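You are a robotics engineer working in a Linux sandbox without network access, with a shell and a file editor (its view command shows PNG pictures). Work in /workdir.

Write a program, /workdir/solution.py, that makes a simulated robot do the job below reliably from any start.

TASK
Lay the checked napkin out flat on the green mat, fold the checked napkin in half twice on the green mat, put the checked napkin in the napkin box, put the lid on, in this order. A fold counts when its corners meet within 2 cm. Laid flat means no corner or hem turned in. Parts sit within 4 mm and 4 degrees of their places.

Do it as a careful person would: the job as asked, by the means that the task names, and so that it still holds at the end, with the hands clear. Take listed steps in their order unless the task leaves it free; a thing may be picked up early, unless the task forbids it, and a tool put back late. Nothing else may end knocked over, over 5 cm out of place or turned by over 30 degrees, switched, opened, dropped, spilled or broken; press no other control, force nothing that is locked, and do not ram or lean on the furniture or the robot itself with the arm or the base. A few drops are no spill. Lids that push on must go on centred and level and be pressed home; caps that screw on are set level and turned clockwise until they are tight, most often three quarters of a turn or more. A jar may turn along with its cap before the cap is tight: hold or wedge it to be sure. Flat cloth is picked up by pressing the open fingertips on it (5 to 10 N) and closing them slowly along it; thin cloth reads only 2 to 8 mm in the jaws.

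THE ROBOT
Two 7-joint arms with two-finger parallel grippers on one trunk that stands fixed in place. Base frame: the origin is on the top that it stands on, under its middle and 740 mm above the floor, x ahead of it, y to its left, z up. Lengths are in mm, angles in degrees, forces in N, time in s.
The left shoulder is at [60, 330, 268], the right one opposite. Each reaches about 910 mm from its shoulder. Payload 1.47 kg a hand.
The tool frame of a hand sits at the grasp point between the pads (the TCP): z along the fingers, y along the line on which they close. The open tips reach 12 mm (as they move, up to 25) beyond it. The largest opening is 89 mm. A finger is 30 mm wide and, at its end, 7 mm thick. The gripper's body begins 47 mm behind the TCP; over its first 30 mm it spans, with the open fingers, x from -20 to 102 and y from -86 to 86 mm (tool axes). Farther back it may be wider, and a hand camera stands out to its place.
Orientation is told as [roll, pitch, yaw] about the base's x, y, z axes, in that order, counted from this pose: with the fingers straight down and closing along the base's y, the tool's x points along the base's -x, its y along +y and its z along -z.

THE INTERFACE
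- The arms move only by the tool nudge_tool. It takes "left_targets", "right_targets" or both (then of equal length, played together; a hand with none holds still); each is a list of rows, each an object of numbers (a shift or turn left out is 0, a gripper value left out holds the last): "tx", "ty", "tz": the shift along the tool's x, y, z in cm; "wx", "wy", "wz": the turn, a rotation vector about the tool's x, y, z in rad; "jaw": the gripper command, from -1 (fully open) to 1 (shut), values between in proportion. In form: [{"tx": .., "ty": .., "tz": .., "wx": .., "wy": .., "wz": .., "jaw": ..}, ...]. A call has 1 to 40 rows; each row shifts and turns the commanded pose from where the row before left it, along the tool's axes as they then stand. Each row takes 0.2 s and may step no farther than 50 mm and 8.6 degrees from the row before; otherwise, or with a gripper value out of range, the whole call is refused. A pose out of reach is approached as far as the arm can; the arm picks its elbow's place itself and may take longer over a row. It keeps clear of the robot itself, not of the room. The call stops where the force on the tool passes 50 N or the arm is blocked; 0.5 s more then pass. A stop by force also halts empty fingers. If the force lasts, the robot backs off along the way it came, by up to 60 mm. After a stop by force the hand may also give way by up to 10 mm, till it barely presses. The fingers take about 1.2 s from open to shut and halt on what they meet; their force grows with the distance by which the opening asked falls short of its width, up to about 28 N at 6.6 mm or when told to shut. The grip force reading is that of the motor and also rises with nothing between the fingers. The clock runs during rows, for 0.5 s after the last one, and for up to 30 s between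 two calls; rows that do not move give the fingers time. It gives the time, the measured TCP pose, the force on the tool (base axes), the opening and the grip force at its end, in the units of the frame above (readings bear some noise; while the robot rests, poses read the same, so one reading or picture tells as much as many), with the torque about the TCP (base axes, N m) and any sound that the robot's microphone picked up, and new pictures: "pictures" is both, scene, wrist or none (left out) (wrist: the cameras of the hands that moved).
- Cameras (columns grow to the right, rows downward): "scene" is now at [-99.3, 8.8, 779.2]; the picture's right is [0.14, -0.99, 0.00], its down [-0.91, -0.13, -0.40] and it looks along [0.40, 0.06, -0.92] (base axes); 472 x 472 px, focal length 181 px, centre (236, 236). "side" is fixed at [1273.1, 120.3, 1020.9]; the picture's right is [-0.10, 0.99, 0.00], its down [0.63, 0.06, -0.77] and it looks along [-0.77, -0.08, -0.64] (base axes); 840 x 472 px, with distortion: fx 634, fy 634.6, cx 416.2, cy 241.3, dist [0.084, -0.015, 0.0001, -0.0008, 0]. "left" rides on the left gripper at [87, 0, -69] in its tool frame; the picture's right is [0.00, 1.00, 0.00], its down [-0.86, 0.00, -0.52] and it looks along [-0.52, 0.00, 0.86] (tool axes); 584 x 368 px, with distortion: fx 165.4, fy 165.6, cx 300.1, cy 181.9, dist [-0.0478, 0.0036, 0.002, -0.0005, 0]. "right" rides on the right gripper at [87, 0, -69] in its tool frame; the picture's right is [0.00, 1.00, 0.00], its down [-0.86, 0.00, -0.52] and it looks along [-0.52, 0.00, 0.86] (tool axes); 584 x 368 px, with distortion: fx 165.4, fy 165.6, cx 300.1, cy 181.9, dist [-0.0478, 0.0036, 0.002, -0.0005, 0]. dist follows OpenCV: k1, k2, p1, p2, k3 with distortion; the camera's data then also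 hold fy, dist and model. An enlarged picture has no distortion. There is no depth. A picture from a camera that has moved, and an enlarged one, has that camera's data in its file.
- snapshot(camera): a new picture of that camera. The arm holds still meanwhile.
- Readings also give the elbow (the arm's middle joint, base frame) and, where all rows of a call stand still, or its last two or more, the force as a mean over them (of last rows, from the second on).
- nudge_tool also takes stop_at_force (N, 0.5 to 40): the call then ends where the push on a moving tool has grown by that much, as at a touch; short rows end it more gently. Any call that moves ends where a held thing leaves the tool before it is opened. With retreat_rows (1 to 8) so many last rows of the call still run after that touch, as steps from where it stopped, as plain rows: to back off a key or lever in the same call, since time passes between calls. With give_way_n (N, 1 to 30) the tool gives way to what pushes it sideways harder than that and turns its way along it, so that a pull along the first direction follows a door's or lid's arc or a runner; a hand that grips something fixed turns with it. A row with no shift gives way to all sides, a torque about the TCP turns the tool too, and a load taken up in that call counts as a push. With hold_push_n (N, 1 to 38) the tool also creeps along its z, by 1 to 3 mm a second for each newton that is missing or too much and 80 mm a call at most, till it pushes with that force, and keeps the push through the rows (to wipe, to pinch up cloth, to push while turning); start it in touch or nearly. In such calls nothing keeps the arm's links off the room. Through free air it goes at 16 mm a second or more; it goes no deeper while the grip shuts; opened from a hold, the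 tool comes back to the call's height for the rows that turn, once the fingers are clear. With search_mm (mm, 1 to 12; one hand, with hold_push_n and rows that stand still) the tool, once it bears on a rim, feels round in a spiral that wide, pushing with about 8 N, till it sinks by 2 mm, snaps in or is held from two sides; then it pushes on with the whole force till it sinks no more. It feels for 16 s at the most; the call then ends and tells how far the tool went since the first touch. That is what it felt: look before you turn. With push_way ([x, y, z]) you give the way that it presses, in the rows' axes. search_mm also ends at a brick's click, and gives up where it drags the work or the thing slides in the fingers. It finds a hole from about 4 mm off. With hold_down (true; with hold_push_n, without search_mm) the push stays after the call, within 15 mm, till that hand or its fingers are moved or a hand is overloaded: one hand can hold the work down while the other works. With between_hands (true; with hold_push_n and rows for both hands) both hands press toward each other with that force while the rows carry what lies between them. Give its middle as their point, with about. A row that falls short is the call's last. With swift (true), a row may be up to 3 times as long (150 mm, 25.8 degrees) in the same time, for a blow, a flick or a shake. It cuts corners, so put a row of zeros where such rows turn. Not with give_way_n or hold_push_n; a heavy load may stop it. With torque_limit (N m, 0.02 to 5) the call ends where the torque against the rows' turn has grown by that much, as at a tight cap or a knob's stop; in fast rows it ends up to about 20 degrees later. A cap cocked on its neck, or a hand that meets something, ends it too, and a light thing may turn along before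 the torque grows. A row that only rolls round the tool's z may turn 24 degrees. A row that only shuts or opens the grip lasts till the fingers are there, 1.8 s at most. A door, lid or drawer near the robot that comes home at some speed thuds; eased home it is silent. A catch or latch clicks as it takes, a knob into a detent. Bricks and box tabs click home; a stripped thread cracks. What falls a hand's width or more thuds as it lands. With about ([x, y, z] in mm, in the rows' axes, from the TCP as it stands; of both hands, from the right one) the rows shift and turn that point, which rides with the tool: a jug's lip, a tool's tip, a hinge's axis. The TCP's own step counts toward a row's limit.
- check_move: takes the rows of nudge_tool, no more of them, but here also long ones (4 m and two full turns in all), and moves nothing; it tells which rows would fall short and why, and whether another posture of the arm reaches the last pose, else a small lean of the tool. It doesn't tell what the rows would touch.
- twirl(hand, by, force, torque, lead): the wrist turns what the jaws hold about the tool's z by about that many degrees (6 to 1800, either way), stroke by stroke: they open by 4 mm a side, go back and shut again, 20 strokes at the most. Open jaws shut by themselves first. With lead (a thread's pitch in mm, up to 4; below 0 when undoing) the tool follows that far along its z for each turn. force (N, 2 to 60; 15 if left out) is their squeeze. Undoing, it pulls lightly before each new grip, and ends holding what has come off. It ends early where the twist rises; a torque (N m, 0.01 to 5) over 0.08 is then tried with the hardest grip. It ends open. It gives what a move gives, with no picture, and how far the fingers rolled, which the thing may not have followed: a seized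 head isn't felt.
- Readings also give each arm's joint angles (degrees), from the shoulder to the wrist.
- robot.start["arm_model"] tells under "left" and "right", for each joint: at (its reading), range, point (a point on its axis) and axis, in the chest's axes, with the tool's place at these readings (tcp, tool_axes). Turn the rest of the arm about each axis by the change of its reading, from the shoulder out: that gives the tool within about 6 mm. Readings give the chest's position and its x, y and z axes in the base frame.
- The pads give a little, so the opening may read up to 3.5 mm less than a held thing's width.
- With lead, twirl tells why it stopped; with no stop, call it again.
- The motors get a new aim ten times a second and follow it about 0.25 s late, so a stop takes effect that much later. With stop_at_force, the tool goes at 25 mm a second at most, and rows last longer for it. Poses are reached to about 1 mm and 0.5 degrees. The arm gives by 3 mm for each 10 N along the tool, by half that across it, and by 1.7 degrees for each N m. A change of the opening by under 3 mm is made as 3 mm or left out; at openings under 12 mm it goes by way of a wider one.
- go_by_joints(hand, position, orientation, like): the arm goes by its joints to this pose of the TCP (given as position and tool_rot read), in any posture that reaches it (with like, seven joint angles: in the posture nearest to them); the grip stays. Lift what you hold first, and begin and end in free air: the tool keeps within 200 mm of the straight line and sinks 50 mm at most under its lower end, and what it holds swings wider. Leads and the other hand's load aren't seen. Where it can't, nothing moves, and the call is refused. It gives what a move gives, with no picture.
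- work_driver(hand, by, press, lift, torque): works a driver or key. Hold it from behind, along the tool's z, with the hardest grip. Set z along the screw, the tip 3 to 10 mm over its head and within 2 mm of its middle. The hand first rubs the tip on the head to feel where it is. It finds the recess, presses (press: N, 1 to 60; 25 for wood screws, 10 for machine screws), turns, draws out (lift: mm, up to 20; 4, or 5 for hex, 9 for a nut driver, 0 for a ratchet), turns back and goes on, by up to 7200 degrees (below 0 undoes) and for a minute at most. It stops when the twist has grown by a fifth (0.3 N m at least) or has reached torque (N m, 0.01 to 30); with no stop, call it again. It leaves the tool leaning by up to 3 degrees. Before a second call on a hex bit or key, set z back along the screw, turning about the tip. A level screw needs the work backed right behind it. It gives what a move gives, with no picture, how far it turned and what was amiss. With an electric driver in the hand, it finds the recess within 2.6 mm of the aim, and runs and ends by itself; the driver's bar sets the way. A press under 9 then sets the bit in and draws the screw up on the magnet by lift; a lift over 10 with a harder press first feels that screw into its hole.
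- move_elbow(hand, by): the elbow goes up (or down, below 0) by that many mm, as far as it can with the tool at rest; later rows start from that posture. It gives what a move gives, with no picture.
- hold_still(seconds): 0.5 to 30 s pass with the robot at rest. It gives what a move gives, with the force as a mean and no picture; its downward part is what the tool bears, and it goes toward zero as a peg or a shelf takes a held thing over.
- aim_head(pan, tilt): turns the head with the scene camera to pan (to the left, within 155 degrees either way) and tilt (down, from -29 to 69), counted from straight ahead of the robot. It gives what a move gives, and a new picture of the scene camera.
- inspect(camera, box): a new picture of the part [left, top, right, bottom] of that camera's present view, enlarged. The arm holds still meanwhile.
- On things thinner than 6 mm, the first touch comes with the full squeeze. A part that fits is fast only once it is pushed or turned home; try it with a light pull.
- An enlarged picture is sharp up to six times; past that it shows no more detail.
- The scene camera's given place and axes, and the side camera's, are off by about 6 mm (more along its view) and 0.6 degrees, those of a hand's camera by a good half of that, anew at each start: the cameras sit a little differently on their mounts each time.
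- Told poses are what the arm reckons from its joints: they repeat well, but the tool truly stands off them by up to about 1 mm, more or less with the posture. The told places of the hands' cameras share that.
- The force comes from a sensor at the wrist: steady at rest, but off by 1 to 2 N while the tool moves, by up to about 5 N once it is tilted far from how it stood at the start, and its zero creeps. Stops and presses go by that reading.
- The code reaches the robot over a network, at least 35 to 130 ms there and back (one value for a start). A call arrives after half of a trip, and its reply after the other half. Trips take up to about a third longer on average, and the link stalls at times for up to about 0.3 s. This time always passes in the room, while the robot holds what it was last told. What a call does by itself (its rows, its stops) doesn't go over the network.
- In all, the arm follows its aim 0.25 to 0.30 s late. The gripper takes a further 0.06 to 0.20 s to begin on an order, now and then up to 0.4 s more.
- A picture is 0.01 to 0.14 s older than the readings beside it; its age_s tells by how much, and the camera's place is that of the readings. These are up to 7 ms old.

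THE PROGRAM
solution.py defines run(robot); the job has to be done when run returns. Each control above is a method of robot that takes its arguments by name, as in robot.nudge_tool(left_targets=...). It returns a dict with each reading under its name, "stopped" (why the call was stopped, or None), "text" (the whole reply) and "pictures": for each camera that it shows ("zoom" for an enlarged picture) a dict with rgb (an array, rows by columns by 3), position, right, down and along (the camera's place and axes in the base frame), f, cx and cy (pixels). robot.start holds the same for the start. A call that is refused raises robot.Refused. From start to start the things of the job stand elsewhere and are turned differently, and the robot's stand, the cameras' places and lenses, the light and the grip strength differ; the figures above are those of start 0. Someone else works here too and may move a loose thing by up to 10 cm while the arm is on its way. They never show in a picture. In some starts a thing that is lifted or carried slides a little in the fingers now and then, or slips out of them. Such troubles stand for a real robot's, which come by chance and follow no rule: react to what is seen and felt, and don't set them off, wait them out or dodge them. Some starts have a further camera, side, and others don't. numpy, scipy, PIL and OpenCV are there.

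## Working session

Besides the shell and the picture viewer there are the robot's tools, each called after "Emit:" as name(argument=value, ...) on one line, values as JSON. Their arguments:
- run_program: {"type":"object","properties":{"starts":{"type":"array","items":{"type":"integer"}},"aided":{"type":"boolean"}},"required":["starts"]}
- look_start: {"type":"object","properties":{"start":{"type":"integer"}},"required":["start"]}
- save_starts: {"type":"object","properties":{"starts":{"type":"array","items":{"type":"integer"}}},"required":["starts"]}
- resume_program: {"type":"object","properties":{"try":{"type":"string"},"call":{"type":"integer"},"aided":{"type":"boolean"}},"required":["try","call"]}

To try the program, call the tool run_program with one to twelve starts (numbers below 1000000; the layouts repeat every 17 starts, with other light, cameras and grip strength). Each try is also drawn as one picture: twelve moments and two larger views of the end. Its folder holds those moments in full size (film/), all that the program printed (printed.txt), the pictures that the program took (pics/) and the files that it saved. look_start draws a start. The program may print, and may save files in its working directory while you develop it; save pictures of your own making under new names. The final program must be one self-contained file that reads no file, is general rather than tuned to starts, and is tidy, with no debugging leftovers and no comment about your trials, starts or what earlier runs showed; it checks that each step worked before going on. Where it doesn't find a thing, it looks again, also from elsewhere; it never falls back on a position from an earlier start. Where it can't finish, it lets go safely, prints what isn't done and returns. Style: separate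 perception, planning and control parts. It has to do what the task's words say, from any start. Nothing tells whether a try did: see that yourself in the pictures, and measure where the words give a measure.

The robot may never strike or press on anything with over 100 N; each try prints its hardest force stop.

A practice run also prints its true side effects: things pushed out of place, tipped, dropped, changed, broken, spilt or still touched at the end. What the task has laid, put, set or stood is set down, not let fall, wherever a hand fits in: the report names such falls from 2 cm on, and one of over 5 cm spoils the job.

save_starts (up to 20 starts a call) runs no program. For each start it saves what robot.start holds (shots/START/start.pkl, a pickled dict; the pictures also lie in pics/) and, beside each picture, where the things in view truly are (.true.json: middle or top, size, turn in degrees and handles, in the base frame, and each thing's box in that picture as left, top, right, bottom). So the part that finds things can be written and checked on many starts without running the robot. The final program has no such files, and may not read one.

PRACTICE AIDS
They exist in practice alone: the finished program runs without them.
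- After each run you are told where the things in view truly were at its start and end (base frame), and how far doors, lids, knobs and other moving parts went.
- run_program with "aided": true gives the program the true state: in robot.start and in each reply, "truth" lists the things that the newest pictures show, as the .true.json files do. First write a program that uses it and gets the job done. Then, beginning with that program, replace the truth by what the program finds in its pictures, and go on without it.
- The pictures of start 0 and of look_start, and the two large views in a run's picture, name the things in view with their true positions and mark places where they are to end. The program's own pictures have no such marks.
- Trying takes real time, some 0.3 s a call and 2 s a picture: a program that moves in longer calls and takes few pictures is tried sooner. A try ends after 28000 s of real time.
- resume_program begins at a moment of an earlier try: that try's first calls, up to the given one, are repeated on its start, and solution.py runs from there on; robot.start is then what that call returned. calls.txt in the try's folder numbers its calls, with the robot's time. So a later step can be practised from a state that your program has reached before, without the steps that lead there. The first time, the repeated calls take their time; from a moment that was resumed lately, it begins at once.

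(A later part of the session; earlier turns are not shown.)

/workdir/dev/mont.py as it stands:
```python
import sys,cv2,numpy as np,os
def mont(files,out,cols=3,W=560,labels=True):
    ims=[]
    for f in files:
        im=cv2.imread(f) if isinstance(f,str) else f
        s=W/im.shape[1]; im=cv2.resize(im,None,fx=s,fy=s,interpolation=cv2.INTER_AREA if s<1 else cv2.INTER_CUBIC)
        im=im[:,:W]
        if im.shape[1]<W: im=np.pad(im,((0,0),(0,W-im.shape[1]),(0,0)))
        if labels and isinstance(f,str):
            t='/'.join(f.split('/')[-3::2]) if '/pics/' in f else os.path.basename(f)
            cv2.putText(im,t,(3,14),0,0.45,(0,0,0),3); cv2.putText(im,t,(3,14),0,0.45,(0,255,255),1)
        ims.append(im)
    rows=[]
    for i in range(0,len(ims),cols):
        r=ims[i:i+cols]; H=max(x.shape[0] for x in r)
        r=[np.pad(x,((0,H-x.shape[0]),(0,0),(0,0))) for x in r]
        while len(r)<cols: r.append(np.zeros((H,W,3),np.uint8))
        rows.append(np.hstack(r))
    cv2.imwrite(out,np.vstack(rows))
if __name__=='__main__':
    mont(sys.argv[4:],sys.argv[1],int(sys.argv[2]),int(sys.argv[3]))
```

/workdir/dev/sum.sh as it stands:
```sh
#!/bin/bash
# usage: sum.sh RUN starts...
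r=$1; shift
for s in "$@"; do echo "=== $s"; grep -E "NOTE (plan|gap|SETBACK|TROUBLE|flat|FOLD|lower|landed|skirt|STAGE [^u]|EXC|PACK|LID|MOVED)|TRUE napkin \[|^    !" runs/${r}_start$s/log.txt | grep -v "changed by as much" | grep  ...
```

View /workdir/v/m14.png

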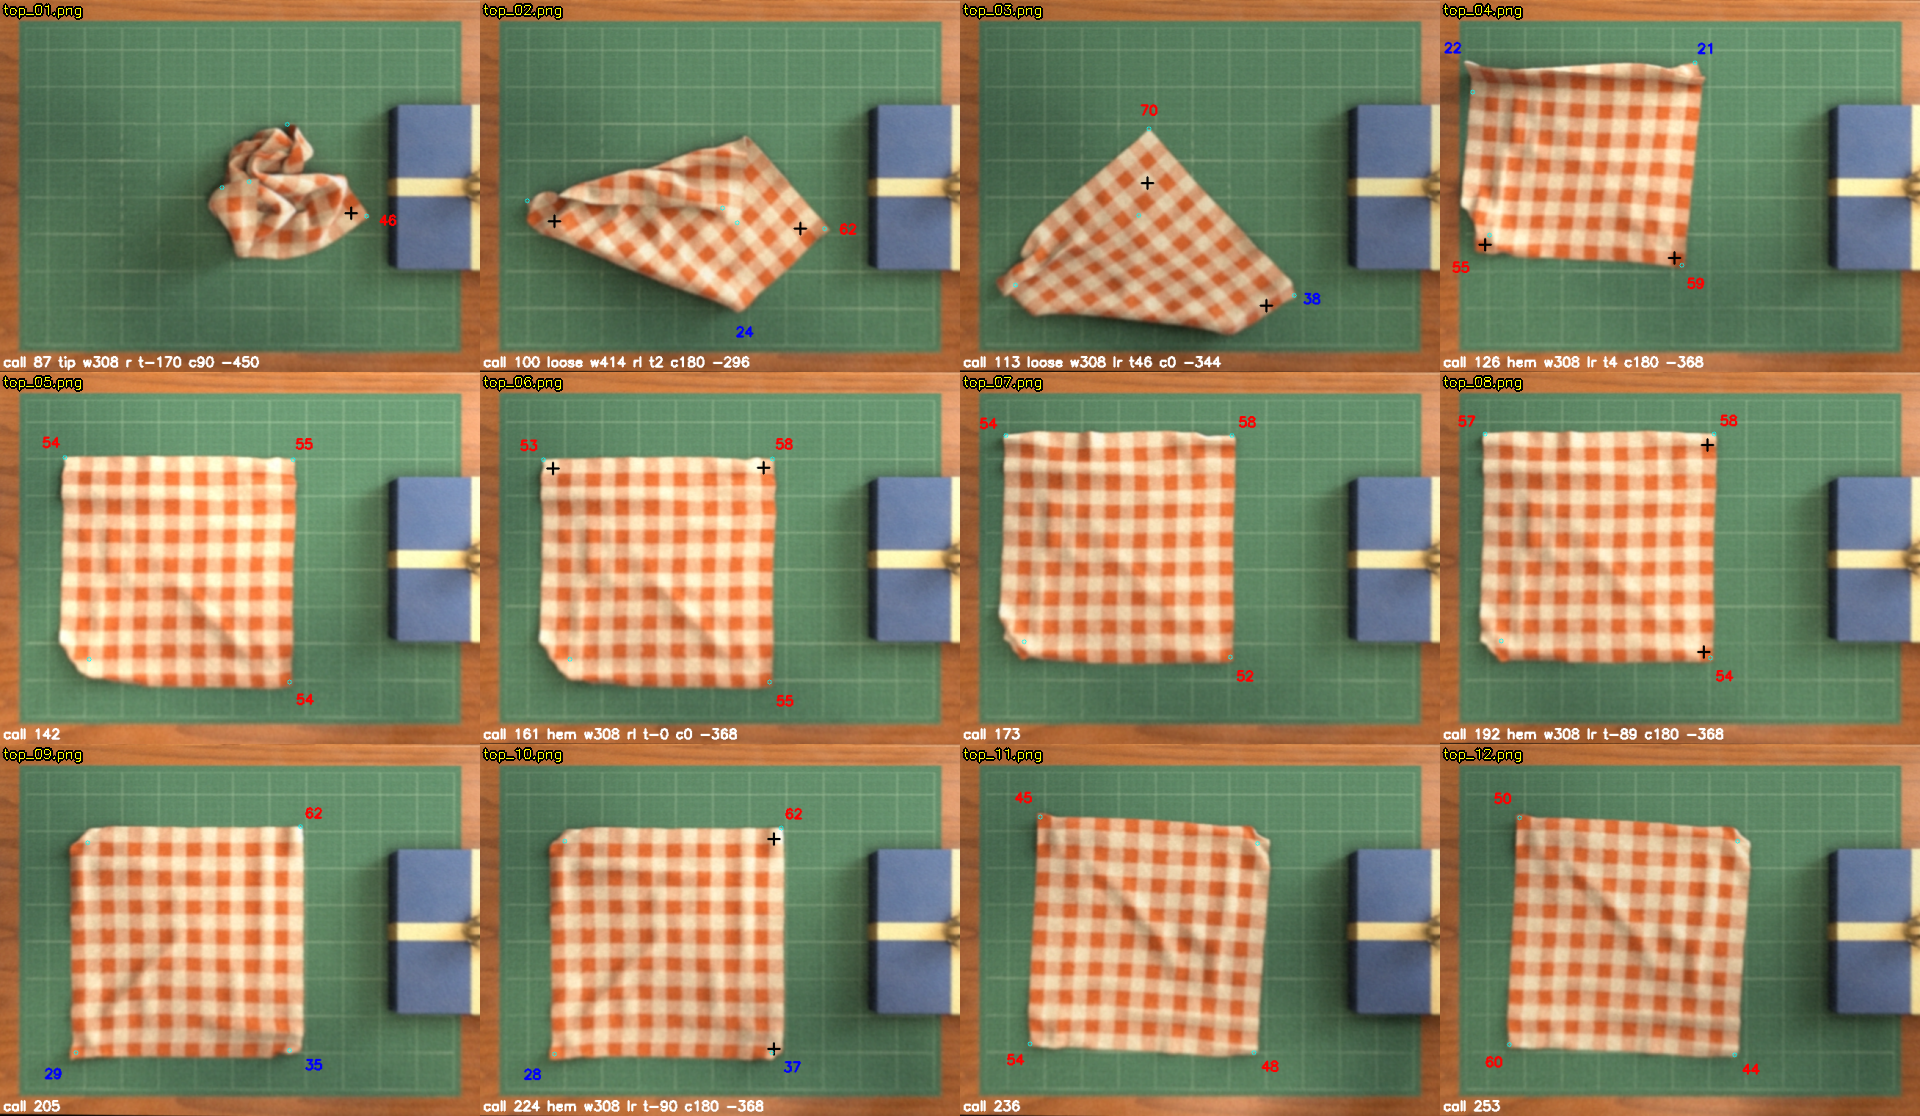

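View /workdir/v/m7.png

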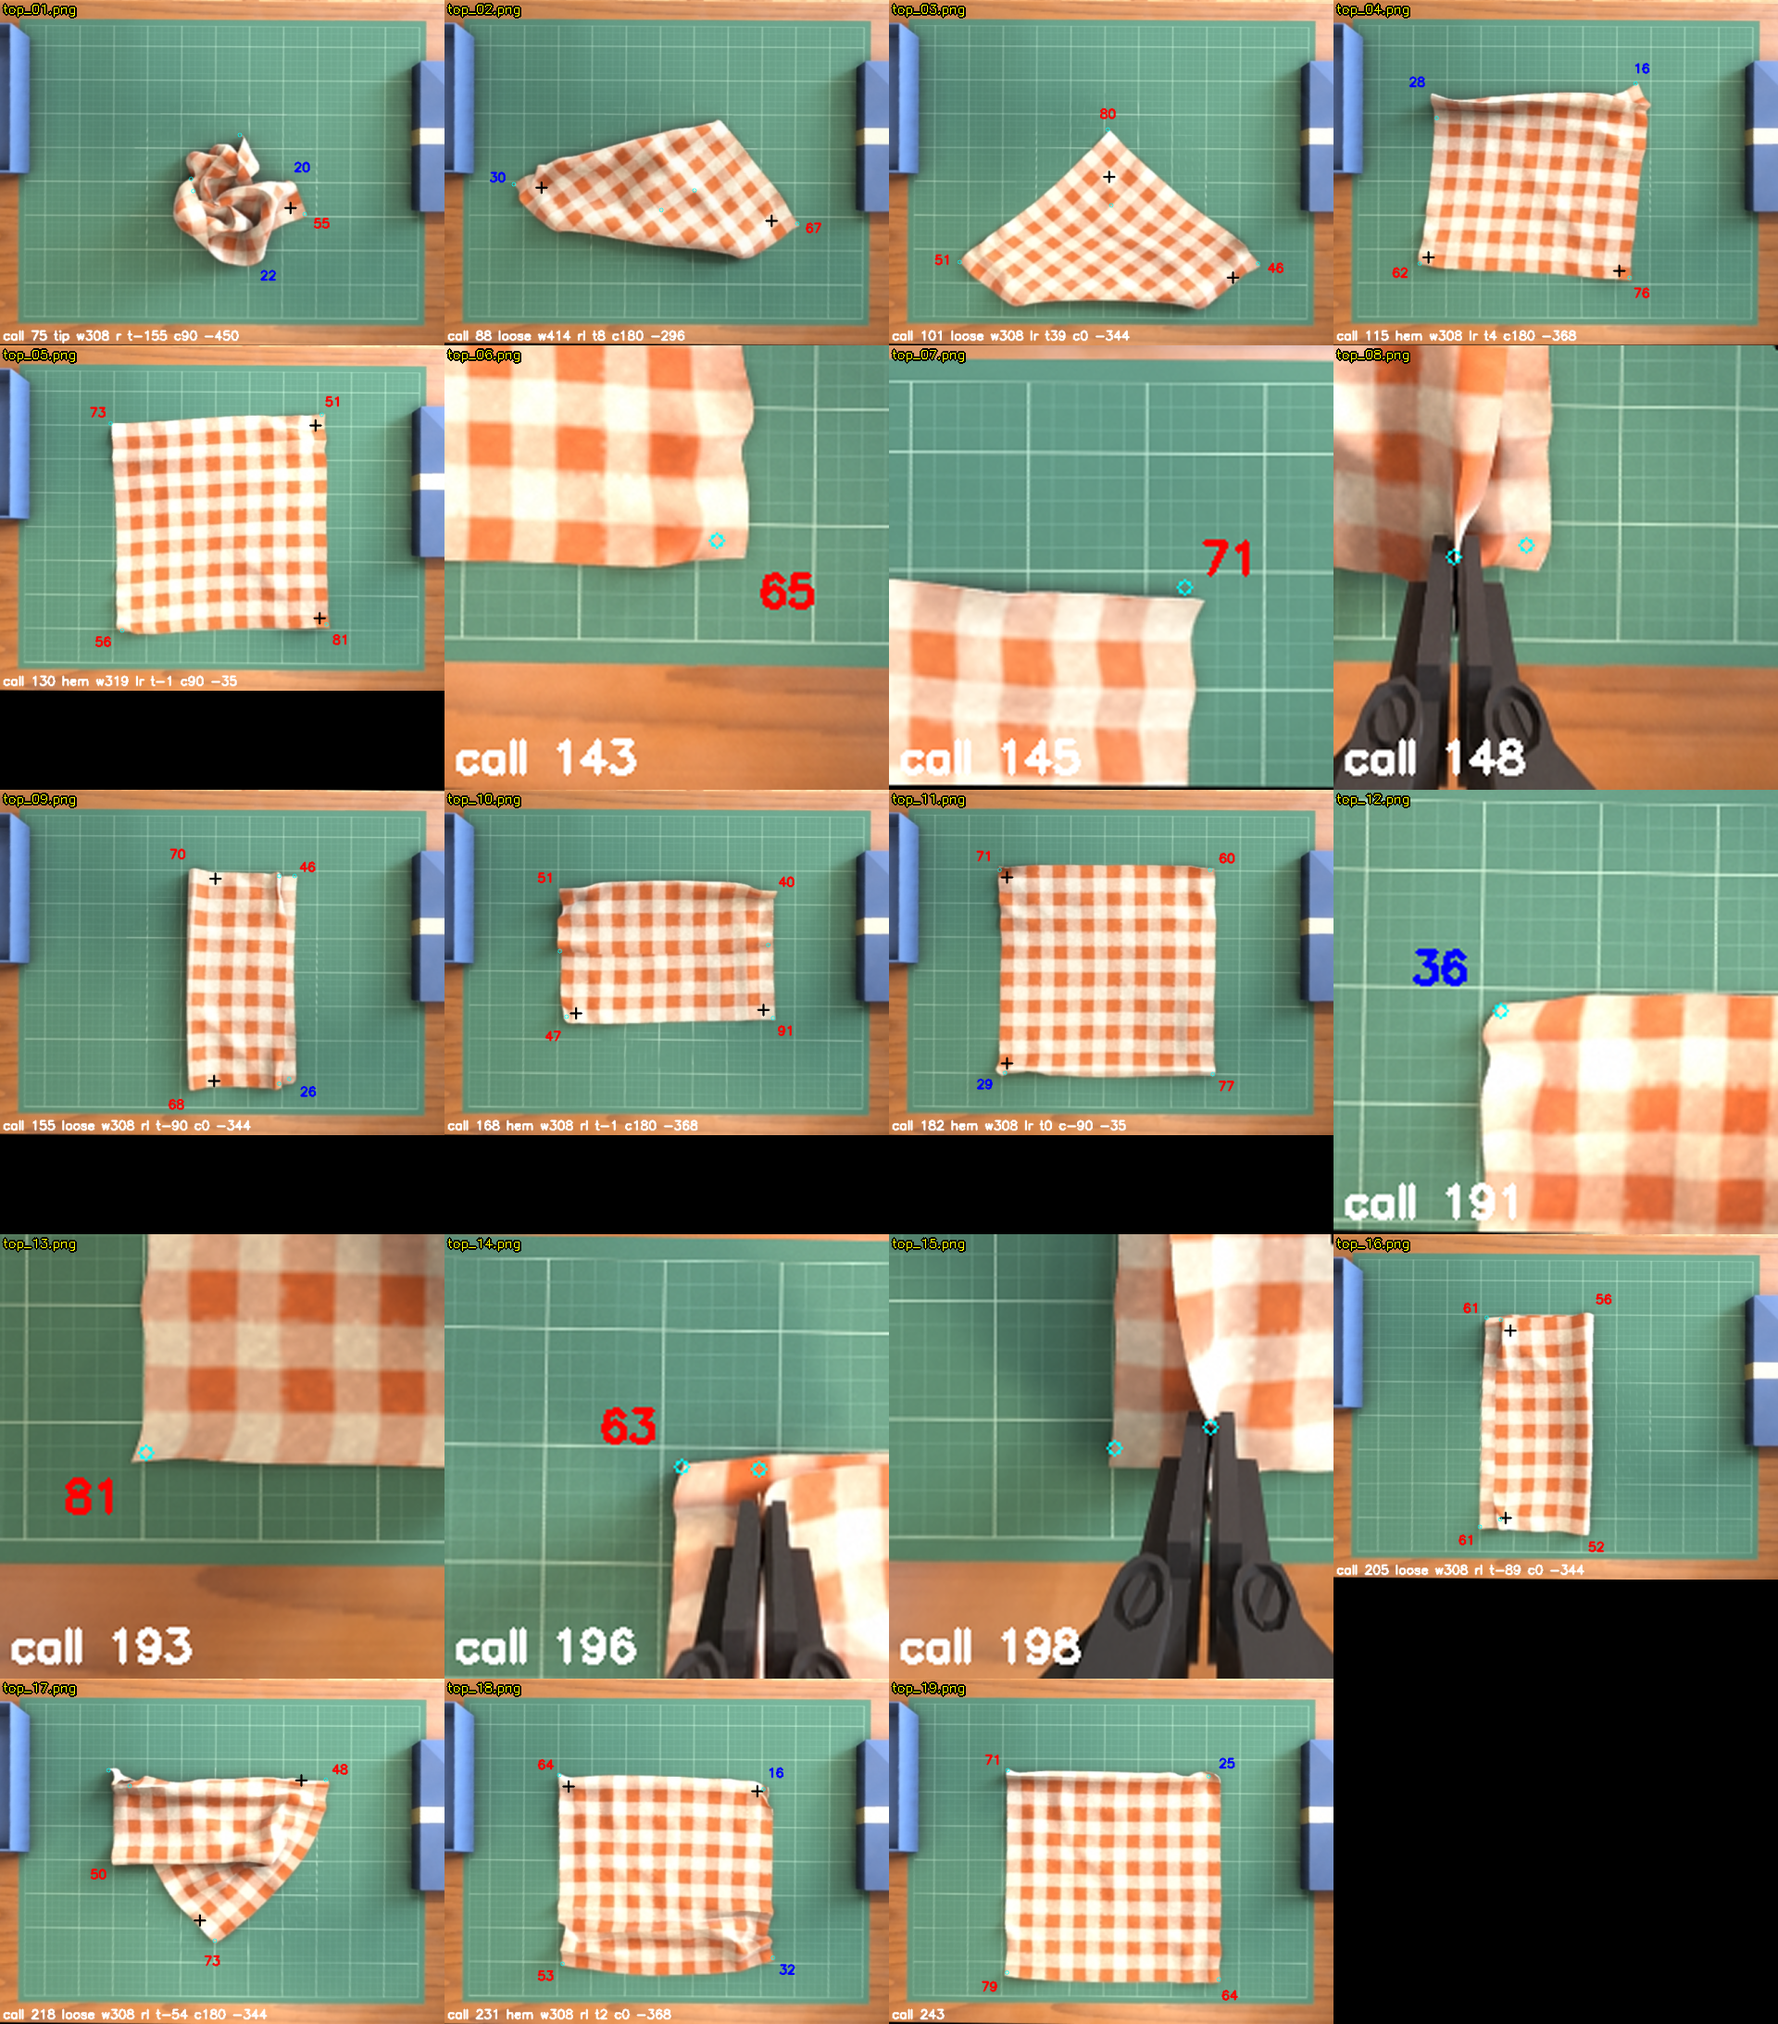

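```bash
cd /workdir; sed -i 's/grep -v "rows .\* reach"/grep -v "every row is in reach"/' dev/sum.sh; dev/sum.sh 027 0 1 2 3 4 | cut -c1-125 | grep -v "^gap 0.0"
```

```text
=== 0
   T [[425,-151,1],[345,-53,2],[364,-71,24],[273,-226,24]] open 0.2 top 53.0 d [127,34,180,171,103,189]
   T [[425,-150,1],[345,-54,2],[364,-71,24],[262,-222,1]] open 0.21 top 53.0 d [125,34,184,178,102,187]
flat? [173.3 196.7 151.8 113.8] stray 24.6 short [ 5.4 19.   9.  37. ] skew 85.2 share 0.23
plan heap w308 r t-171 c90 -450
   T [[237,-108,6],[303,-53,1],[289,82,17],[384,-2,2]] open 0.32 top 43.0 d [86,137,128,181,197,96]
flat? [ 91.5 261.5 164.1 301.8] stray 25.2 short [23.3  5.7 34.9 39.4] skew 12.3 share 0.35
plan tip w308 r t-177 c90 -450
   T [[308,161,1],[253,-109,1],[329,-221,1],[359,-59,1]] open 0.45 top 38.0 d [276,135,165,226,383,117]
flat? [161.9 300.2 196.6 378. ] stray 34.1 short [37.1 49.5 16.5 24.1] skew 179.7 share 0.49
plan loose w414 rl t-1 c0 -256
gap 333.0 -> 363.0
   T [[387,206,2],[319,-17,1],[434,-178,1],[320,-36,1]] open 0.33 top 22.0 d [233,198,182,251,387,19]
flat? [ 94.6 275.4 660.4 515.1] stray 69.9 short [ 36.7   1.6 117.6 152.3] skew 233.7 share 0.35
plan tip w308 l t-0 c-90 -450
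   T [[315,152,8],[400,2,12],[324,-226,1],[250,30,1]] open 0.45 top 25.0 d [172,241,266,138,378,153]
flat? [204.9 385.1 160.6 305.3] stray 40.4 short [16.7 55.5 45.6 25.9] skew 195.5 share 0.48
plan loose w414 rl t1 c0 -256
gap 324.7 -> 352.6
   T [[434,213,11],[354,16,1],[446,-190,2],[266,24,1]] open 0.42 top 24.0 d [213,226,280,253,403,88]
flat? [158.2 195.8 456.3 213.2] stray 36.0 short [ 5.3 11.2 45.6  0.7] skew 19.9 share 0.45
plan loose w308 lr t-33 c180 -344
gap 229.7 -> 255.3
   T [[415,148,8],[389,-148,8],[197,-163,6],[214,147,1]] open 0.68 top 32.0 d [297,193,311,201,380,343]
flat? [226.5 308.3 230.2 304.5] stray 14.1 short [0.8 7.2 1.4 3.2] skew 16.0 share 0.75
plan hem w308 rl t5 c0 -288
gap 265.2 -> 266.5
   T [[447,129,7],[460,-156,5],[216,-202,3],[196,109,1]] open 0.86 top 9.0 d [285,248,312,252,404,374]
flat? [318.3 280.9 305.1 282.4] stray 8.2 short [1.1 3.3 7.2 0.9] skew 19.7 share 0.93
plan sweep [array([217. , 96.1]),array([ 234.4,-191.2])]
plan sweep [array([ 424.6,-156.9]),array([409.6,112.4])]
   T [[451,133,8],[464,-163,8],[217,-199,3],[202,110,1]] open 0.85 top 10.0 d [296,250,309,250,406,378]
flat? [314.4 275.5 307.7 283.6] stray 7.1 short [0.8 2.6 4.1 2.6] skew 29.0 share 0.92
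plan hem w308 lr t-2 c180 -368
gap 283.4 -> 280.9
   T [[443,149,9],[442,-150,8],[195,-177,3],[209,133,1]] open 0.82 top 17.0 d [299,249,310,235,410,367]
flat? [271.5 312.4 274.3 309.2] stray 6.9 short [2.2 4.1 3.3 3.6] skew 27.9 share 0.9
plan sweep [array([ 400.6,-142.2]),array([403. ,135.1])]
plan sweep [array([220.2,119.6]),array([ 217.3,-164. ])]
   T [[443,148,8],[441,-151,8],[189,-175,3],[210,133,1]] open 0.82 top 13.0 d [299,253,309,234,411,366]
flat? [276.6 311.5 269.7 312.5] stray 6.2 short [1.2 3.4 2.  2.9] skew 34.1 share 0.91
plan hem w308 rl t1 c0 -288
gap 277.9 -> 281.1
   T [[446,134,11],[454,-169,4],[198,-188,2],[195,123,1]] open 0.87 top 13.0 d [303,257,311,251,407,390]
TROUBLE dev time cap
=== 1
   T [[493,-36,1],[412,34,1],[434,27,42],[357,-143,26]] open 0.23 top 58.0 d [107,47,187,175,96,187]
   T [[493,-36,1],[412,34,1],[434,27,42],[363,-149,1]] open 0.24 top 58.0 d [107,47,194,172,96,189]
flat? [176.8 176.8 136.  155.1] stray 22.3 short [14.2  8.1  4.5 23.6] skew 43.8 share 0.27
plan tip w308 l t21 c-90 -450
   T [[365,42,1],[338,185,9],[392,-25,1],[399,-218,1]] open 0.44 top 30.0 d [146,217,193,262,72,408]
flat? [475.8 153.9 245.8 207.5] stray 18.2 short [35.8 44.7  9.2 13.4] skew 18.9 share 0.48
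plan loose w414 rl t-5 c180 -296
gap 333.7 -> 374.1
   T [[490,11,1],[263,195,1],[279,-34,3],[310,-227,1]] open 0.6 top 20.0 d [292,230,195,298,216,425]
flat? [211.1 335.7 317.9 283. ] stray 17.0 short [ 8.5 36.7  3.  30.8] skew 224.2 share 0.66
plan loose w308 lr t35 c0 -344
gap 235.9 -> 253.6
   T [[491,170,1],[272,181,2],[268,-124,1],[486,-137,1]] open 0.75 top 26.0 d [219,305,218,307,369,383]
flat? [261.1 309.9 244.4 310.1] stray 12.1 short [ 2.1 10.9  2.4  0.9] skew 17.2 share 0.83
plan hem w308 lr t2 c180 -368
gap 281.7 -> 279.7
   T [[551,165,1],[238,147,2],[256,-154,4],[566,-151,1]] open 0.96 top 13.0 d [314,302,310,316,435,443]
flat? [306.  314.9 320.2 315.7] stray 4.1 short [0.7 0.9 5.8 2.8] skew 11.8 share 1.05
plan hem w318 lr t-2 c-90 -35
   T [[543,-93,131],[233,-87,122],[229,88,1],[532,106,15]] open 0.61 top 142.0 d [310,213,304,231,385,372]
lower left [531.4 121. ] guess [548.9  77. ]
   T [[543,-93,131],[233,-87,122],[229,88,1],[532,106,14]] open 0.61 top 142.0 d [310,213,304,231,385,372]
   T [[543,-93,131],[233,-87,122],[229,88,1],[532,106,15]] open 0.61 top 142.0 d [310,213,304,231,385,372]
lower right [226.6 101.5] guess [231.1  77. ]
   T [[533,79,17],[225,68,9],[229,88,1],[532,107,15]] open 0.47 top 29.0 d [308,22,304,28,305,310]
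   T [[534,79,17],[225,68,9],[229,88,1],[532,107,15]] open 0.47 top 29.0 d [309,22,304,28,306,310]
lower left [531.9 113. ] guess [531.4 121. ]
   T [[534,79,17],[225,67,9],[229,88,1],[532,107,15]] open 0.47 top 29.0 d [309,23,304,28,306,310]
   T [[534,78,17],[225,67,9],[229,88,1],[532,107,15]] open 0.47 top 29.0 d [309,23,304,29,306,310]
lower right [162.1  56. ] guess [226.6 101.5]
SETBACK round a lower corner is not to be seen
   T [[533,92,2],[224,67,8],[229,88,1],[534,109,9]] open 0.47 top 28.0 d [310,23,306,18,304,313]
flat? [145.3 323.7 154.5 316. ] stray 8.4 short [2.5 7.4 2.6 0.1] skew 1.3 share 0.51
plan loose w308 rl t-89 c180 -344
gap 295.5 -> 288.7
   T [[359,-157,2],[347,156,3],[453,142,1],[429,-169,13]] open 0.6 top 27.0 d [313,107,312,72,313,335]
flat? [196.3 319.  196.4 321.6] stray 9.3 short [6.5 3.  2.2 8.7] skew 6.0 share 0.66
plan hem w308 rl t4 c0 -368
gap 288.0 -> 281.6
   T [[245,-169,12],[225,146,4],[531,154,4],[529,-129,1]] open 0.92 top 14.0 d [316,306,283,287,431,410]
flat? [322.8 291.6 314.1 306.6] stray 6.8 short [3.5 3.5 0.5 3.2] skew 8.0 share 1.01
plan sweep [array([270.3,138.5]),array([ 280.2,-150.7])]
plan sweep [array([ 478. ,-138.6]),array([484. ,143.9])]
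   T [[247,-143,11],[261,171,2],[552,152,5],[527,-130,1]] open 0.91 top 13.0 d [314,292,283,280,424,402]
flat? [288.7 315.8 299.6 322.1] stray 4.2 short [3.7 3.6 0.5 4.6] skew 5.4 share 0.99
plan hem w308 lr t4 c180 -368
gap 288.6 -> 282.0
   T [[257,-159,11],[250,151,1],[545,163,3],[544,-127,1]] open 0.93 top 13.0 d [310,295,290,289,432,405]
flat? [316.6 296.4 319.8 308.1] stray 6.8 short [8.3 2.7 3.1 2. ] skew 12.0 share 1.02
plan sweep [array([295. ,140.9]),array([ 293.5,-142.4])]
plan sweep [array([ 492.8,-136.1]),array([500.3,151.6])]
   T [[256,-160,10],[245,152,1],[540,164,3],[540,-123,1]] open 0.93 top 13.0 d [312,295,287,287,431,403]
flat? [318.4 293.5 320.1 303.1] stray 3.1 short [4.4 2.4 3.9 1.7] skew 10.9 share 1.01
plan hem w308 rl t1 c0 -368
gap 288.7 -> 282.1
   T [[271,-191,10],[230,124,1],[526,156,1],[547,-124,1]] open 0.9 top 16.0 d [318,298,281,284,431,402]
TROUBLE dev time cap
=== 2
   T [[490,-5,9],[449,87,1],[453,63,6],[338,-107,23]] open 0.23 top 54.0 d [101,25,206,184,77,225]
   T [[490,-5,9],[449,87,1],[452,62,7],[330,-109,1]] open 0.25 top 54.0 d [101,26,210,191,77,229]
flat? [164.3 245.5 155.4 132.5] stray 25.0 short [ 2.  29.1 34.1 18.7] skew 72.8 share 0.27
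plan tip w308 r t-135 c90 -450
   T [[397,-54,1],[361,-180,3],[420,-70,10],[395,222,1]] open 0.5 top 37.0 d [131,125,293,276,29,403]
flat? [203.2 283.9 215.2 380.1] stray 41.6 short [31.2 60.3 10.6 43.5] skew 204.4 share 0.55
plan loose w414 rl t5 c0 -296
gap 325.7 -> 378.4
   T [[304,-2,5],[504,-219,1],[398,0,1],[496,219,1]] open 0.6 top 21.0 d [295,243,240,293,94,438]
flat? [320.3 211.1 309.7 350.1] stray 24.6 short [ 5.8 33.9  6.2 58.6] skew 270.9 share 0.66
plan loose w308 lr t-40 c180 -344
gap 234.2 -> 251.6
   T [[257,164,1],[247,-136,1],[525,-117,1],[505,195,1]] open 0.81 top 26.0 d [300,279,313,250,388,420]
flat? [313.4 276.9 312.2 260.3] stray 7.1 short [2.4 3.1 0.8 1.5] skew 24.6 share 0.89
plan hem w308 rl t-3 c0 -368
gap 285.7 -> 281.1
   T [[234,147,12],[226,-167,1],[532,-157,1],[538,145,1]] open 0.95 top 12.0 d [314,306,302,304,426,441]
flat? [319.2 311.8 311.4 311.5] stray 5.8 short [1.8 6.  1.1 3.6] skew 17.3 share 1.04
plan hem w311 lr t-0 c-90 -35
   T [[244,-90,131],[247,91,1],[547,103,13],[546,-93,132]] open 0.64 top 142.0 d [223,300,229,302,378,375]
   T [[244,-90,131],[247,91,1],[547,103,13],[547,-94,132]] open 0.64 top 143.0 d [223,300,230,303,378,376]
lower left [550.2 107.5] guess [545.7  77. ]
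   T [[244,-90,131],[247,91,1],[547,103,13],[547,-94,131]] open 0.64 top 142.0 d [223,300,230,303,378,376]
lower right [234.3 117. ] guess [234.3  77. ]
   T [[244,78,14],[247,93,1],[549,103,12],[548,64,17]] open 0.51 top 27.0 d [20,302,39,304,306,303]
lower left [548.7 106. ] guess [550.2 107.5]
   T [[244,78,15],[247,93,1],[549,103,12],[548,64,17]] open 0.51 top 28.0 d [21,302,39,304,306,303]
lower right [176.3  99. ] guess [234.3 117. ]
SETBACK round a lower corner is not to be seen
   T [[243,81,12],[247,94,1],[550,102,12],[547,79,4]] open 0.51 top 15.0 d [17,303,25,304,308,300]
flat? [316.9 160.9 319.5 173.4] stray 9.1 short [ 3.1  1.9  1.6 11.9] skew 0.5 share 0.56
plan loose w308 lr t-90 c180 -344
gap 293.8 -> 285.4
   T [[364,144,5],[467,147,1],[449,-162,14],[345,-162,3]] open 0.64 top 26.0 d [103,310,105,307,318,332]
flat? [209.2 320.3 212.1 317.7] stray 12.7 short [13.7  2.8  5.1  3.9] skew 5.9 share 0.71
plan hem w308 lr t4 c0 -368
gap 286.1 -> 282.1
   T [[213,134,4],[502,140,1],[526,-164,1],[232,-176,13]] open 0.96 top 13.0 d [289,305,294,311,432,416]
flat? [322.6 311.2 310.  314.9] stray 8.1 short [ 3.9  7.3  2.  10.1] skew 6.3 share 1.04
plan sweep [array([257.8,129.5]),array([ 269.2,-160.3])]
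plan sweep [array([ 478.6,-143.8]),array([469.2,130.6])]
   T [[214,134,3],[500,137,1],[531,-164,1],[229,-177,11]] open 0.97 top 11.0 d [286,303,302,311,435,415]
flat? [322.1 313.2 314.3 317.6] stray 11.8 short [ 4.7  5.2  1.9 15. ] skew 4.0 share 1.06
plan hem w308 lr t-2 c180 -368
gap 288.5 -> 282.1
   T [[248,151,2],[544,168,1],[566,-144,1],[259,-157,12]] open 0.98 top 12.0 d [296,313,307,308,434,432]
flat? [316.8 318.8 320.7 313.6] stray 5.8 short [6.1 6.4 3.5 7.6] skew 3.5 share 1.06
    ! left hand would fall short: row 5,6,7,8,9,10 (row 5: the arm would meet the other arm; short by 26.0 mm and 0.0 degrees
    ! left hand would fall short: row 5,6,7,8,9,10 (row 5: the arm would meet the other arm; short by 26.0 mm and 0.0 degrees
plan hem w317 rl t-2 c90 -35
   T [[223,-69,1],[516,-71,1],[517,92,132],[206,93,147]] open 0.65 top 147.0 d [293,209,311,219,360,380]
lower right [ 209.1 -107. ] guess [201.6 -77. ]
lower left [ 526.9 -106.5] guess [518.4 -77. ]
   T [[223,-69,1],[515,-73,1],[525,-63,17],[214,-65,31]] open 0.49 top 31.0 d [292,21,311,32,302,303]
   T [[223,-69,1],[515,-73,1],[525,-63,17],[214,-65,32]] open 0.49 top 32.0 d [292,21,311,33,302,303]
lower right [147.1 -90. ] guess [ 209.1 -107. ]
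SETBACK round a lower corner is not to be seen
   T [[223,-69,1],[517,-73,1],[524,-81,8],[216,-85,18]] open 0.49 top 18.0 d [294,13,308,24,301,302]
flat? [153.1 321.5 161.2 325.2] stray 11.5 short [ 2.7  8.6 15.1  5.4] skew 10.7 share 0.53
plan loose w308 rl t-89 c0 -344
gap 297.7 -> 290.3
   T [[367,146,1],[365,-150,1],[443,-160,3],[444,149,12]] open 0.64 top 14.0 d [296,79,309,78,315,309]
TROUBLE dev time cap
=== 3
   T [[391,-25,1],[338,65,1],[356,58,36],[243,-88,6]] open 0.22 top 60.0 d [104,40,187,161,97,180]
flat? [140.4 181.3 166.2 130.8] stray 40.0 short [11.2  0.9 13.5  2.9] skew 5.8 share 0.25
plan heap w308 r t-172 c90 -450
   T [[284,-22,1],[296,37,1],[306,106,9],[358,161,1]] open 0.29 top 44.0 d [60,70,76,197,130,139]
flat? [160.  209.  200.7 197.8] stray 33.7 short [10.5 12.8 41.3 50.7] skew 111.2 share 0.33
plan tip w308 r t-172 c90 -450
   T [[352,207,1],[389,127,1],[437,-161,1],[284,-30,1]] open 0.47 top 40.0 d [88,292,201,247,378,189]
flat? [233.4 230.8 231.6 316.4] stray 16.3 short [14.1  8.4  5.9 40.4] skew 209.1 share 0.51
plan loose w414 rl t-14 c0 -296
gap 317.4 -> 384.9
   T [[478,216,7],[319,11,3],[452,-212,4],[338,20,14]] open 0.38 top 26.0 d [259,260,259,241,429,24]
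flat? [323.6 541.4 171.  119.2] stray 42.6 short [26.8 73.7 31.7 38.8] skew 158.4 share 0.41
plan loose w308 rl t30 c180 -344
gap 227.4 -> 261.6
   T [[236,137,2],[469,123,1],[481,-186,4],[212,-139,10]] open 0.79 top 20.0 d [233,309,273,277,405,367]
flat? [267.1 307.  256.1 304.8] stray 15.8 short [13.4  0.9  3.7  0.5] skew 22.9 share 0.85
plan hem w308 rl t-2 c0 -328
gap 278.2 -> 282.2
   T [[220,168,1],[503,156,1],[500,-154,4],[210,-129,10]] open 0.95 top 13.0 d [283,310,291,297,427,409]
flat? [314.5 314.2 306.9 315. ] stray 8.0 short [11.3  5.   2.6  5.7] skew 15.7 share 1.03
plan sweep [array([ 452. ,-139.8]),array([457.4,144.7])]
plan sweep [array([251.1,156.8]),array([ 239.2,-125.4])]
   T [[222,168,1],[505,158,1],[503,-156,4],[200,-135,11]] open 0.96 top 13.0 d [283,314,304,304,429,423]
flat? [314.4 318.4 306.4 312.4] stray 5.4 short [4.4 2.1 1.7 7.2] skew 13.2 share 1.04
    ! left hand would fall short: row 6,7,8,9,10 (row 6: the arm would meet the other arm; short by 21.0 mm and 0.0 degrees; 
    ! left hand would fall short: row 6,7,8,9,10 (row 6: the arm would meet the other arm; short by 15.0 mm and 0.0 degrees; 
plan hem w316 rl t4 c90 -35
   T [[219,-104,12],[502,-112,11],[505,76,123],[226,93,142]] open 0.63 top 142.0 d [283,219,280,236,356,368]
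lower right [ 205.7 -112. ] guess [202.2 -77. ]
lower left [ 502.3 -112.5] guess [517.8 -77. ]
   T [[219,-108,11],[504,-111,10],[499,-73,1],[221,-69,28]] open 0.5 top 28.0 d [285,39,279,43,282,287]
lower right [ 199.2 -112. ] guess [ 205.7 -112. ]
   T [[219,-108,11],[504,-111,10],[499,-73,1],[221,-69,27]] open 0.49 top 27.0 d [285,39,279,42,282,287]
lower left [ 502.8 -113. ] guess [ 502.3 -112.5]
landed [351.1 -85.5] [0. 1.]
   T [[209,-112,12],[505,-113,8],[498,-73,1],[217,-86,13]] open 0.49 top 14.0 d [296,41,282,27,292,289]
   T [[206,-117,12],[504,-114,10],[503,-78,3],[217,-101,10]] open 0.49 top 16.0 d [298,37,287,20,300,287]
   T [[204,-118,12],[506,-110,8],[503,-79,3],[217,-101,10]] open 0.49 top 16.0 d [302,32,287,21,302,289]
STAGE folded once call 195
FOLD 1 [157.4 312.6 162.1 324.2] 4.0 [3.  0.6 2.6 5.9]
plan hem w161 rl t1 c180 -35
   T [[465,-97,1],[266,-77,142],[266,-43,136],[460,-80,4]] open 0.31 top 143.0 d [245,35,238,18,246,238]
   T [[465,-97,1],[266,-77,143],[266,-43,137],[460,-80,4]] open 0.31 top 143.0 d [245,35,238,18,247,239]
lower right [491.  -97.1] guess [437.  -80.6]
   T [[465,-97,1],[267,-77,143],[266,-43,137],[460,-80,4]] open 0.31 top 143.0 d [244,35,238,18,247,238]
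lower left [461.   52.6] guess [437.   80.6]
   T [[475,-96,4],[444,-98,27],[442,-64,21],[476,-77,4]] open 0.24 top 28.0 d [39,35,40,19,49,45]
   T [[475,-96,4],[443,-98,27],[442,-64,21],[476,-77,4]] open 0.24 top 28.0 d [39,35,40,19,49,45]
lower right [491.  -87.1] guess [491.  -97.1]
   T [[475,-96,4],[443,-98,27],[441,-64,21],[476,-77,5]] open 0.24 top 28.0 d [39,35,41,19,50,45]
lower left [427.5  53.1] guess [461.   52.6]
landed [448.6 -12.3] [-1.  -0.1]
   T [[486,-93,8],[453,-86,18],[451,-54,10],[481,-72,1]] open 0.24 top 25.0 d [35,33,36,23,52,36]
   T [[486,-93,8],[453,-86,18],[451,-53,10],[481,-72,1]] open 0.24 top 25.0 d [35,34,37,23,53,36]
   T [[495,-92,6],[465,-89,16],[466,-61,9],[490,-72,1]] open 0.25 top 22.0 d [32,29,28,21,43,34]
   T [[495,-92,5],[468,-92,10],[477,-82,11],[489,-73,1]] open 0.25 top 21.0 d [27,13,18,20,21,30]
STAGE folded twice call 231
FOLD 2 [166.6 184.3 163.7 132.7] 4.6 [5.  6.6 7.5 0.2]
SETBACK round the second fold is askew
flat? [166.3 184.5 164.4 132.3] stray 4.5 short [4.6 6.5 7.  0.8] skew 32.5 share 0.27
plan tip w308 r t-143 c90 -450
   T [[324,89,11],[272,139,5],[268,126,11],[328,98,1]] open 0.26 top 28.0 d [72,15,67,14,67,70]
flat? [164.1 174.  160.6 159.4] stray 19.5 short [25.8 14.4  3.1  3.9] skew 12.9 share 0.28
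plan tip w308 r t-2 c90 -450
   T [[346,106,3],[282,146,4],[270,145,1],[337,108,2]] open 0.25 top 36.0 d [75,12,77,9,85,67]
TROUBLE dev time cap
=== 4
   T [[358,31,5],[271,86,1],[282,94,1],[211,-85,1]] open 0.21 top 59.0 d [103,14,193,187,99,181]
flat? [185.5 217.7 151.8  82.5] stray 20.7 short [ 8.6 25.9 14.6  7.9] skew 84.7 share 0.24
plan heap w308 r t-156 c90 -450
   T [[360,-31,5],[272,24,2],[300,131,16],[321,11,1]] open 0.28 top 39.0 d [104,111,123,57,173,51]
flat? [189.9 233.1  95.2 209. ] stray 17.1 short [ 1.7 11.  11.  28.4] skew 90.2 share 0.31
plan tip w308 r t166 c90 -450
    ! stopped in row 12 (right hand): the held thing left the tool
SETBACK stopped in row 12 (right hand): the held thing left the tool
   T [[441,-183,1],[351,-135,2],[367,11,21],[481,-36,1]] open 0.34 top 46.0 d [102,148,125,152,209,163]
flat? [195.4 175.6 223.9 222.1] stray 24.7 short [27.2  3.   5.4 45.2] skew 142.5 share 0.37
plan tip w308 r t95 c90 -450
   T [[297,30,1],[334,-173,1],[308,22,1],[295,227,1]] open 0.64 top 30.0 d [206,197,205,197,14,402]
flat? [197.  440.4 222.7 303.1] stray 41.6 short [23.  55.6 71.6 39.5] skew 10.2 share 0.71
plan loose w414 rl t-4 c0 -256
gap 334.6 -> 356.9
   T [[278,9,1],[432,-195,1],[223,-4,4],[438,195,1]] open 0.54 top 21.0 d [256,283,293,245,57,390]
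flat? [345.7 264.5 260.2 359.7] stray 20.5 short [ 1.9 60.1  1.2 54.9] skew 301.3 share 0.59
plan loose w308 rl t42 c180 -344
gap 237.8 -> 256.7
   T [[416,135,5],[427,-173,1],[184,-181,1],[201,131,3]] open 0.8 top 26.0 d [308,243,312,215,392,379]
flat? [272.9 315.5 256.  312.5] stray 8.8 short [3.3 6.  0.8 2.4] skew 4.8 share 0.88
plan hem w308 rl t-2 c0 -288
gap 286.0 -> 281.3
   T [[455,153,5],[439,-149,1],[180,-150,1],[191,161,5]] open 0.9 top 14.0 d [302,259,311,264,409,397]
flat? [300.6 312.5 287.3 319.5] stray 9.2 short [ 7.7 11.5  1.4  3.3] skew 6.2 share 0.98
plan sweep [array([ 402.8,-141.2]),array([407.7,140.6])]
plan sweep [array([216.6,153.7]),array([ 207.9,-136.6])]
   T [[455,155,5],[439,-143,1],[175,-150,1],[199,161,6]] open 0.9 top 14.0 d [298,264,312,256,414,387]
flat? [297.2 314.5 287.9 318.6] stray 7.6 short [ 3.6 10.7  2.8  2.5] skew 0.3 share 0.98
plan hem w308 lr t3 c180 -368
gap 289.6 -> 281.9
   T [[458,156,5],[457,-152,1],[196,-156,1],[195,148,3]] open 0.89 top 13.0 d [308,261,304,263,407,398]
flat? [292.2 320.  283.1 315.6] stray 7.7 short [1.4 7.5 2.6 2.1] skew 0.5 share 0.97
plan sweep [array([ 412.9,-142.9]),array([412.5,144.5])]
plan sweep [array([217.7,142.3]),array([ 214.8,-142.6])]
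   T [[456,157,5],[455,-154,1],[200,-156,1],[196,149,3]] open 0.88 top 13.0 d [311,255,305,260,404,399]
flat? [290.2 319.7 282.2 317.9] stray 8.3 short [0.5 8.  3.2 2.8] skew 0.4 share 0.97
plan hem w308 rl t0 c0 -288
gap 288.2 -> 281.4
   T [[450,151,5],[438,-153,1],[182,-157,1],[176,152,5]] open 0.91 top 14.0 d [304,256,309,274,408,402]
flat? [295.3 316.3 292.6 323.1] stray 9.7 short [ 2.9 12.7  3.4  1.5] skew 5.3 share 0.99
plan sweep [array([ 402.8,-143.8]),array([402.7,140.1])]
plan sweep [array([210.6,146.4]),array([ 209. ,-144.7])]
   T [[453,154,5],[439,-146,1],[175,-159,1],[172,153,5]] open 0.92 top 12.0 d [300,264,312,281,419,401]
flat? [300.9 312.9 294.  367.5] stray 36.4 short [41.1  9.1  1.5  1.9] skew 31.1 share 1.01
plan hem w308 rl t0 c0 -288
gap 284.0 -> 281.0
   T [[451,151,4],[438,-154,1],[176,-160,1],[176,150,5]] open 0.92 top 13.0 d [305,262,310,275,415,401]
flat? [300.6 316.3 293.  322.5] stray 10.2 short [ 3.5 12.6  3.4  1.3] skew 1.6 share 1.0
plan sweep [array([ 402.8,-144.6]),array([402.6,139.3])]
plan sweep [array([209. ,144.7]),array([ 204.9,-146.2])]
   T [[453,153,5],[439,-148,1],[176,-161,1],[172,151,5]] open 0.92 top 12.0 d [301,263,312,281,419,401]
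TROUBLE dev time cap
```

```bash
cd /workdir; for s in 0 1 2 3 4 5 8 9 12 15; do python3 dev/mont.py v/m$s.png 5 390 runs/027_start$s/top_*.png; done
```

```text
(no output)
```

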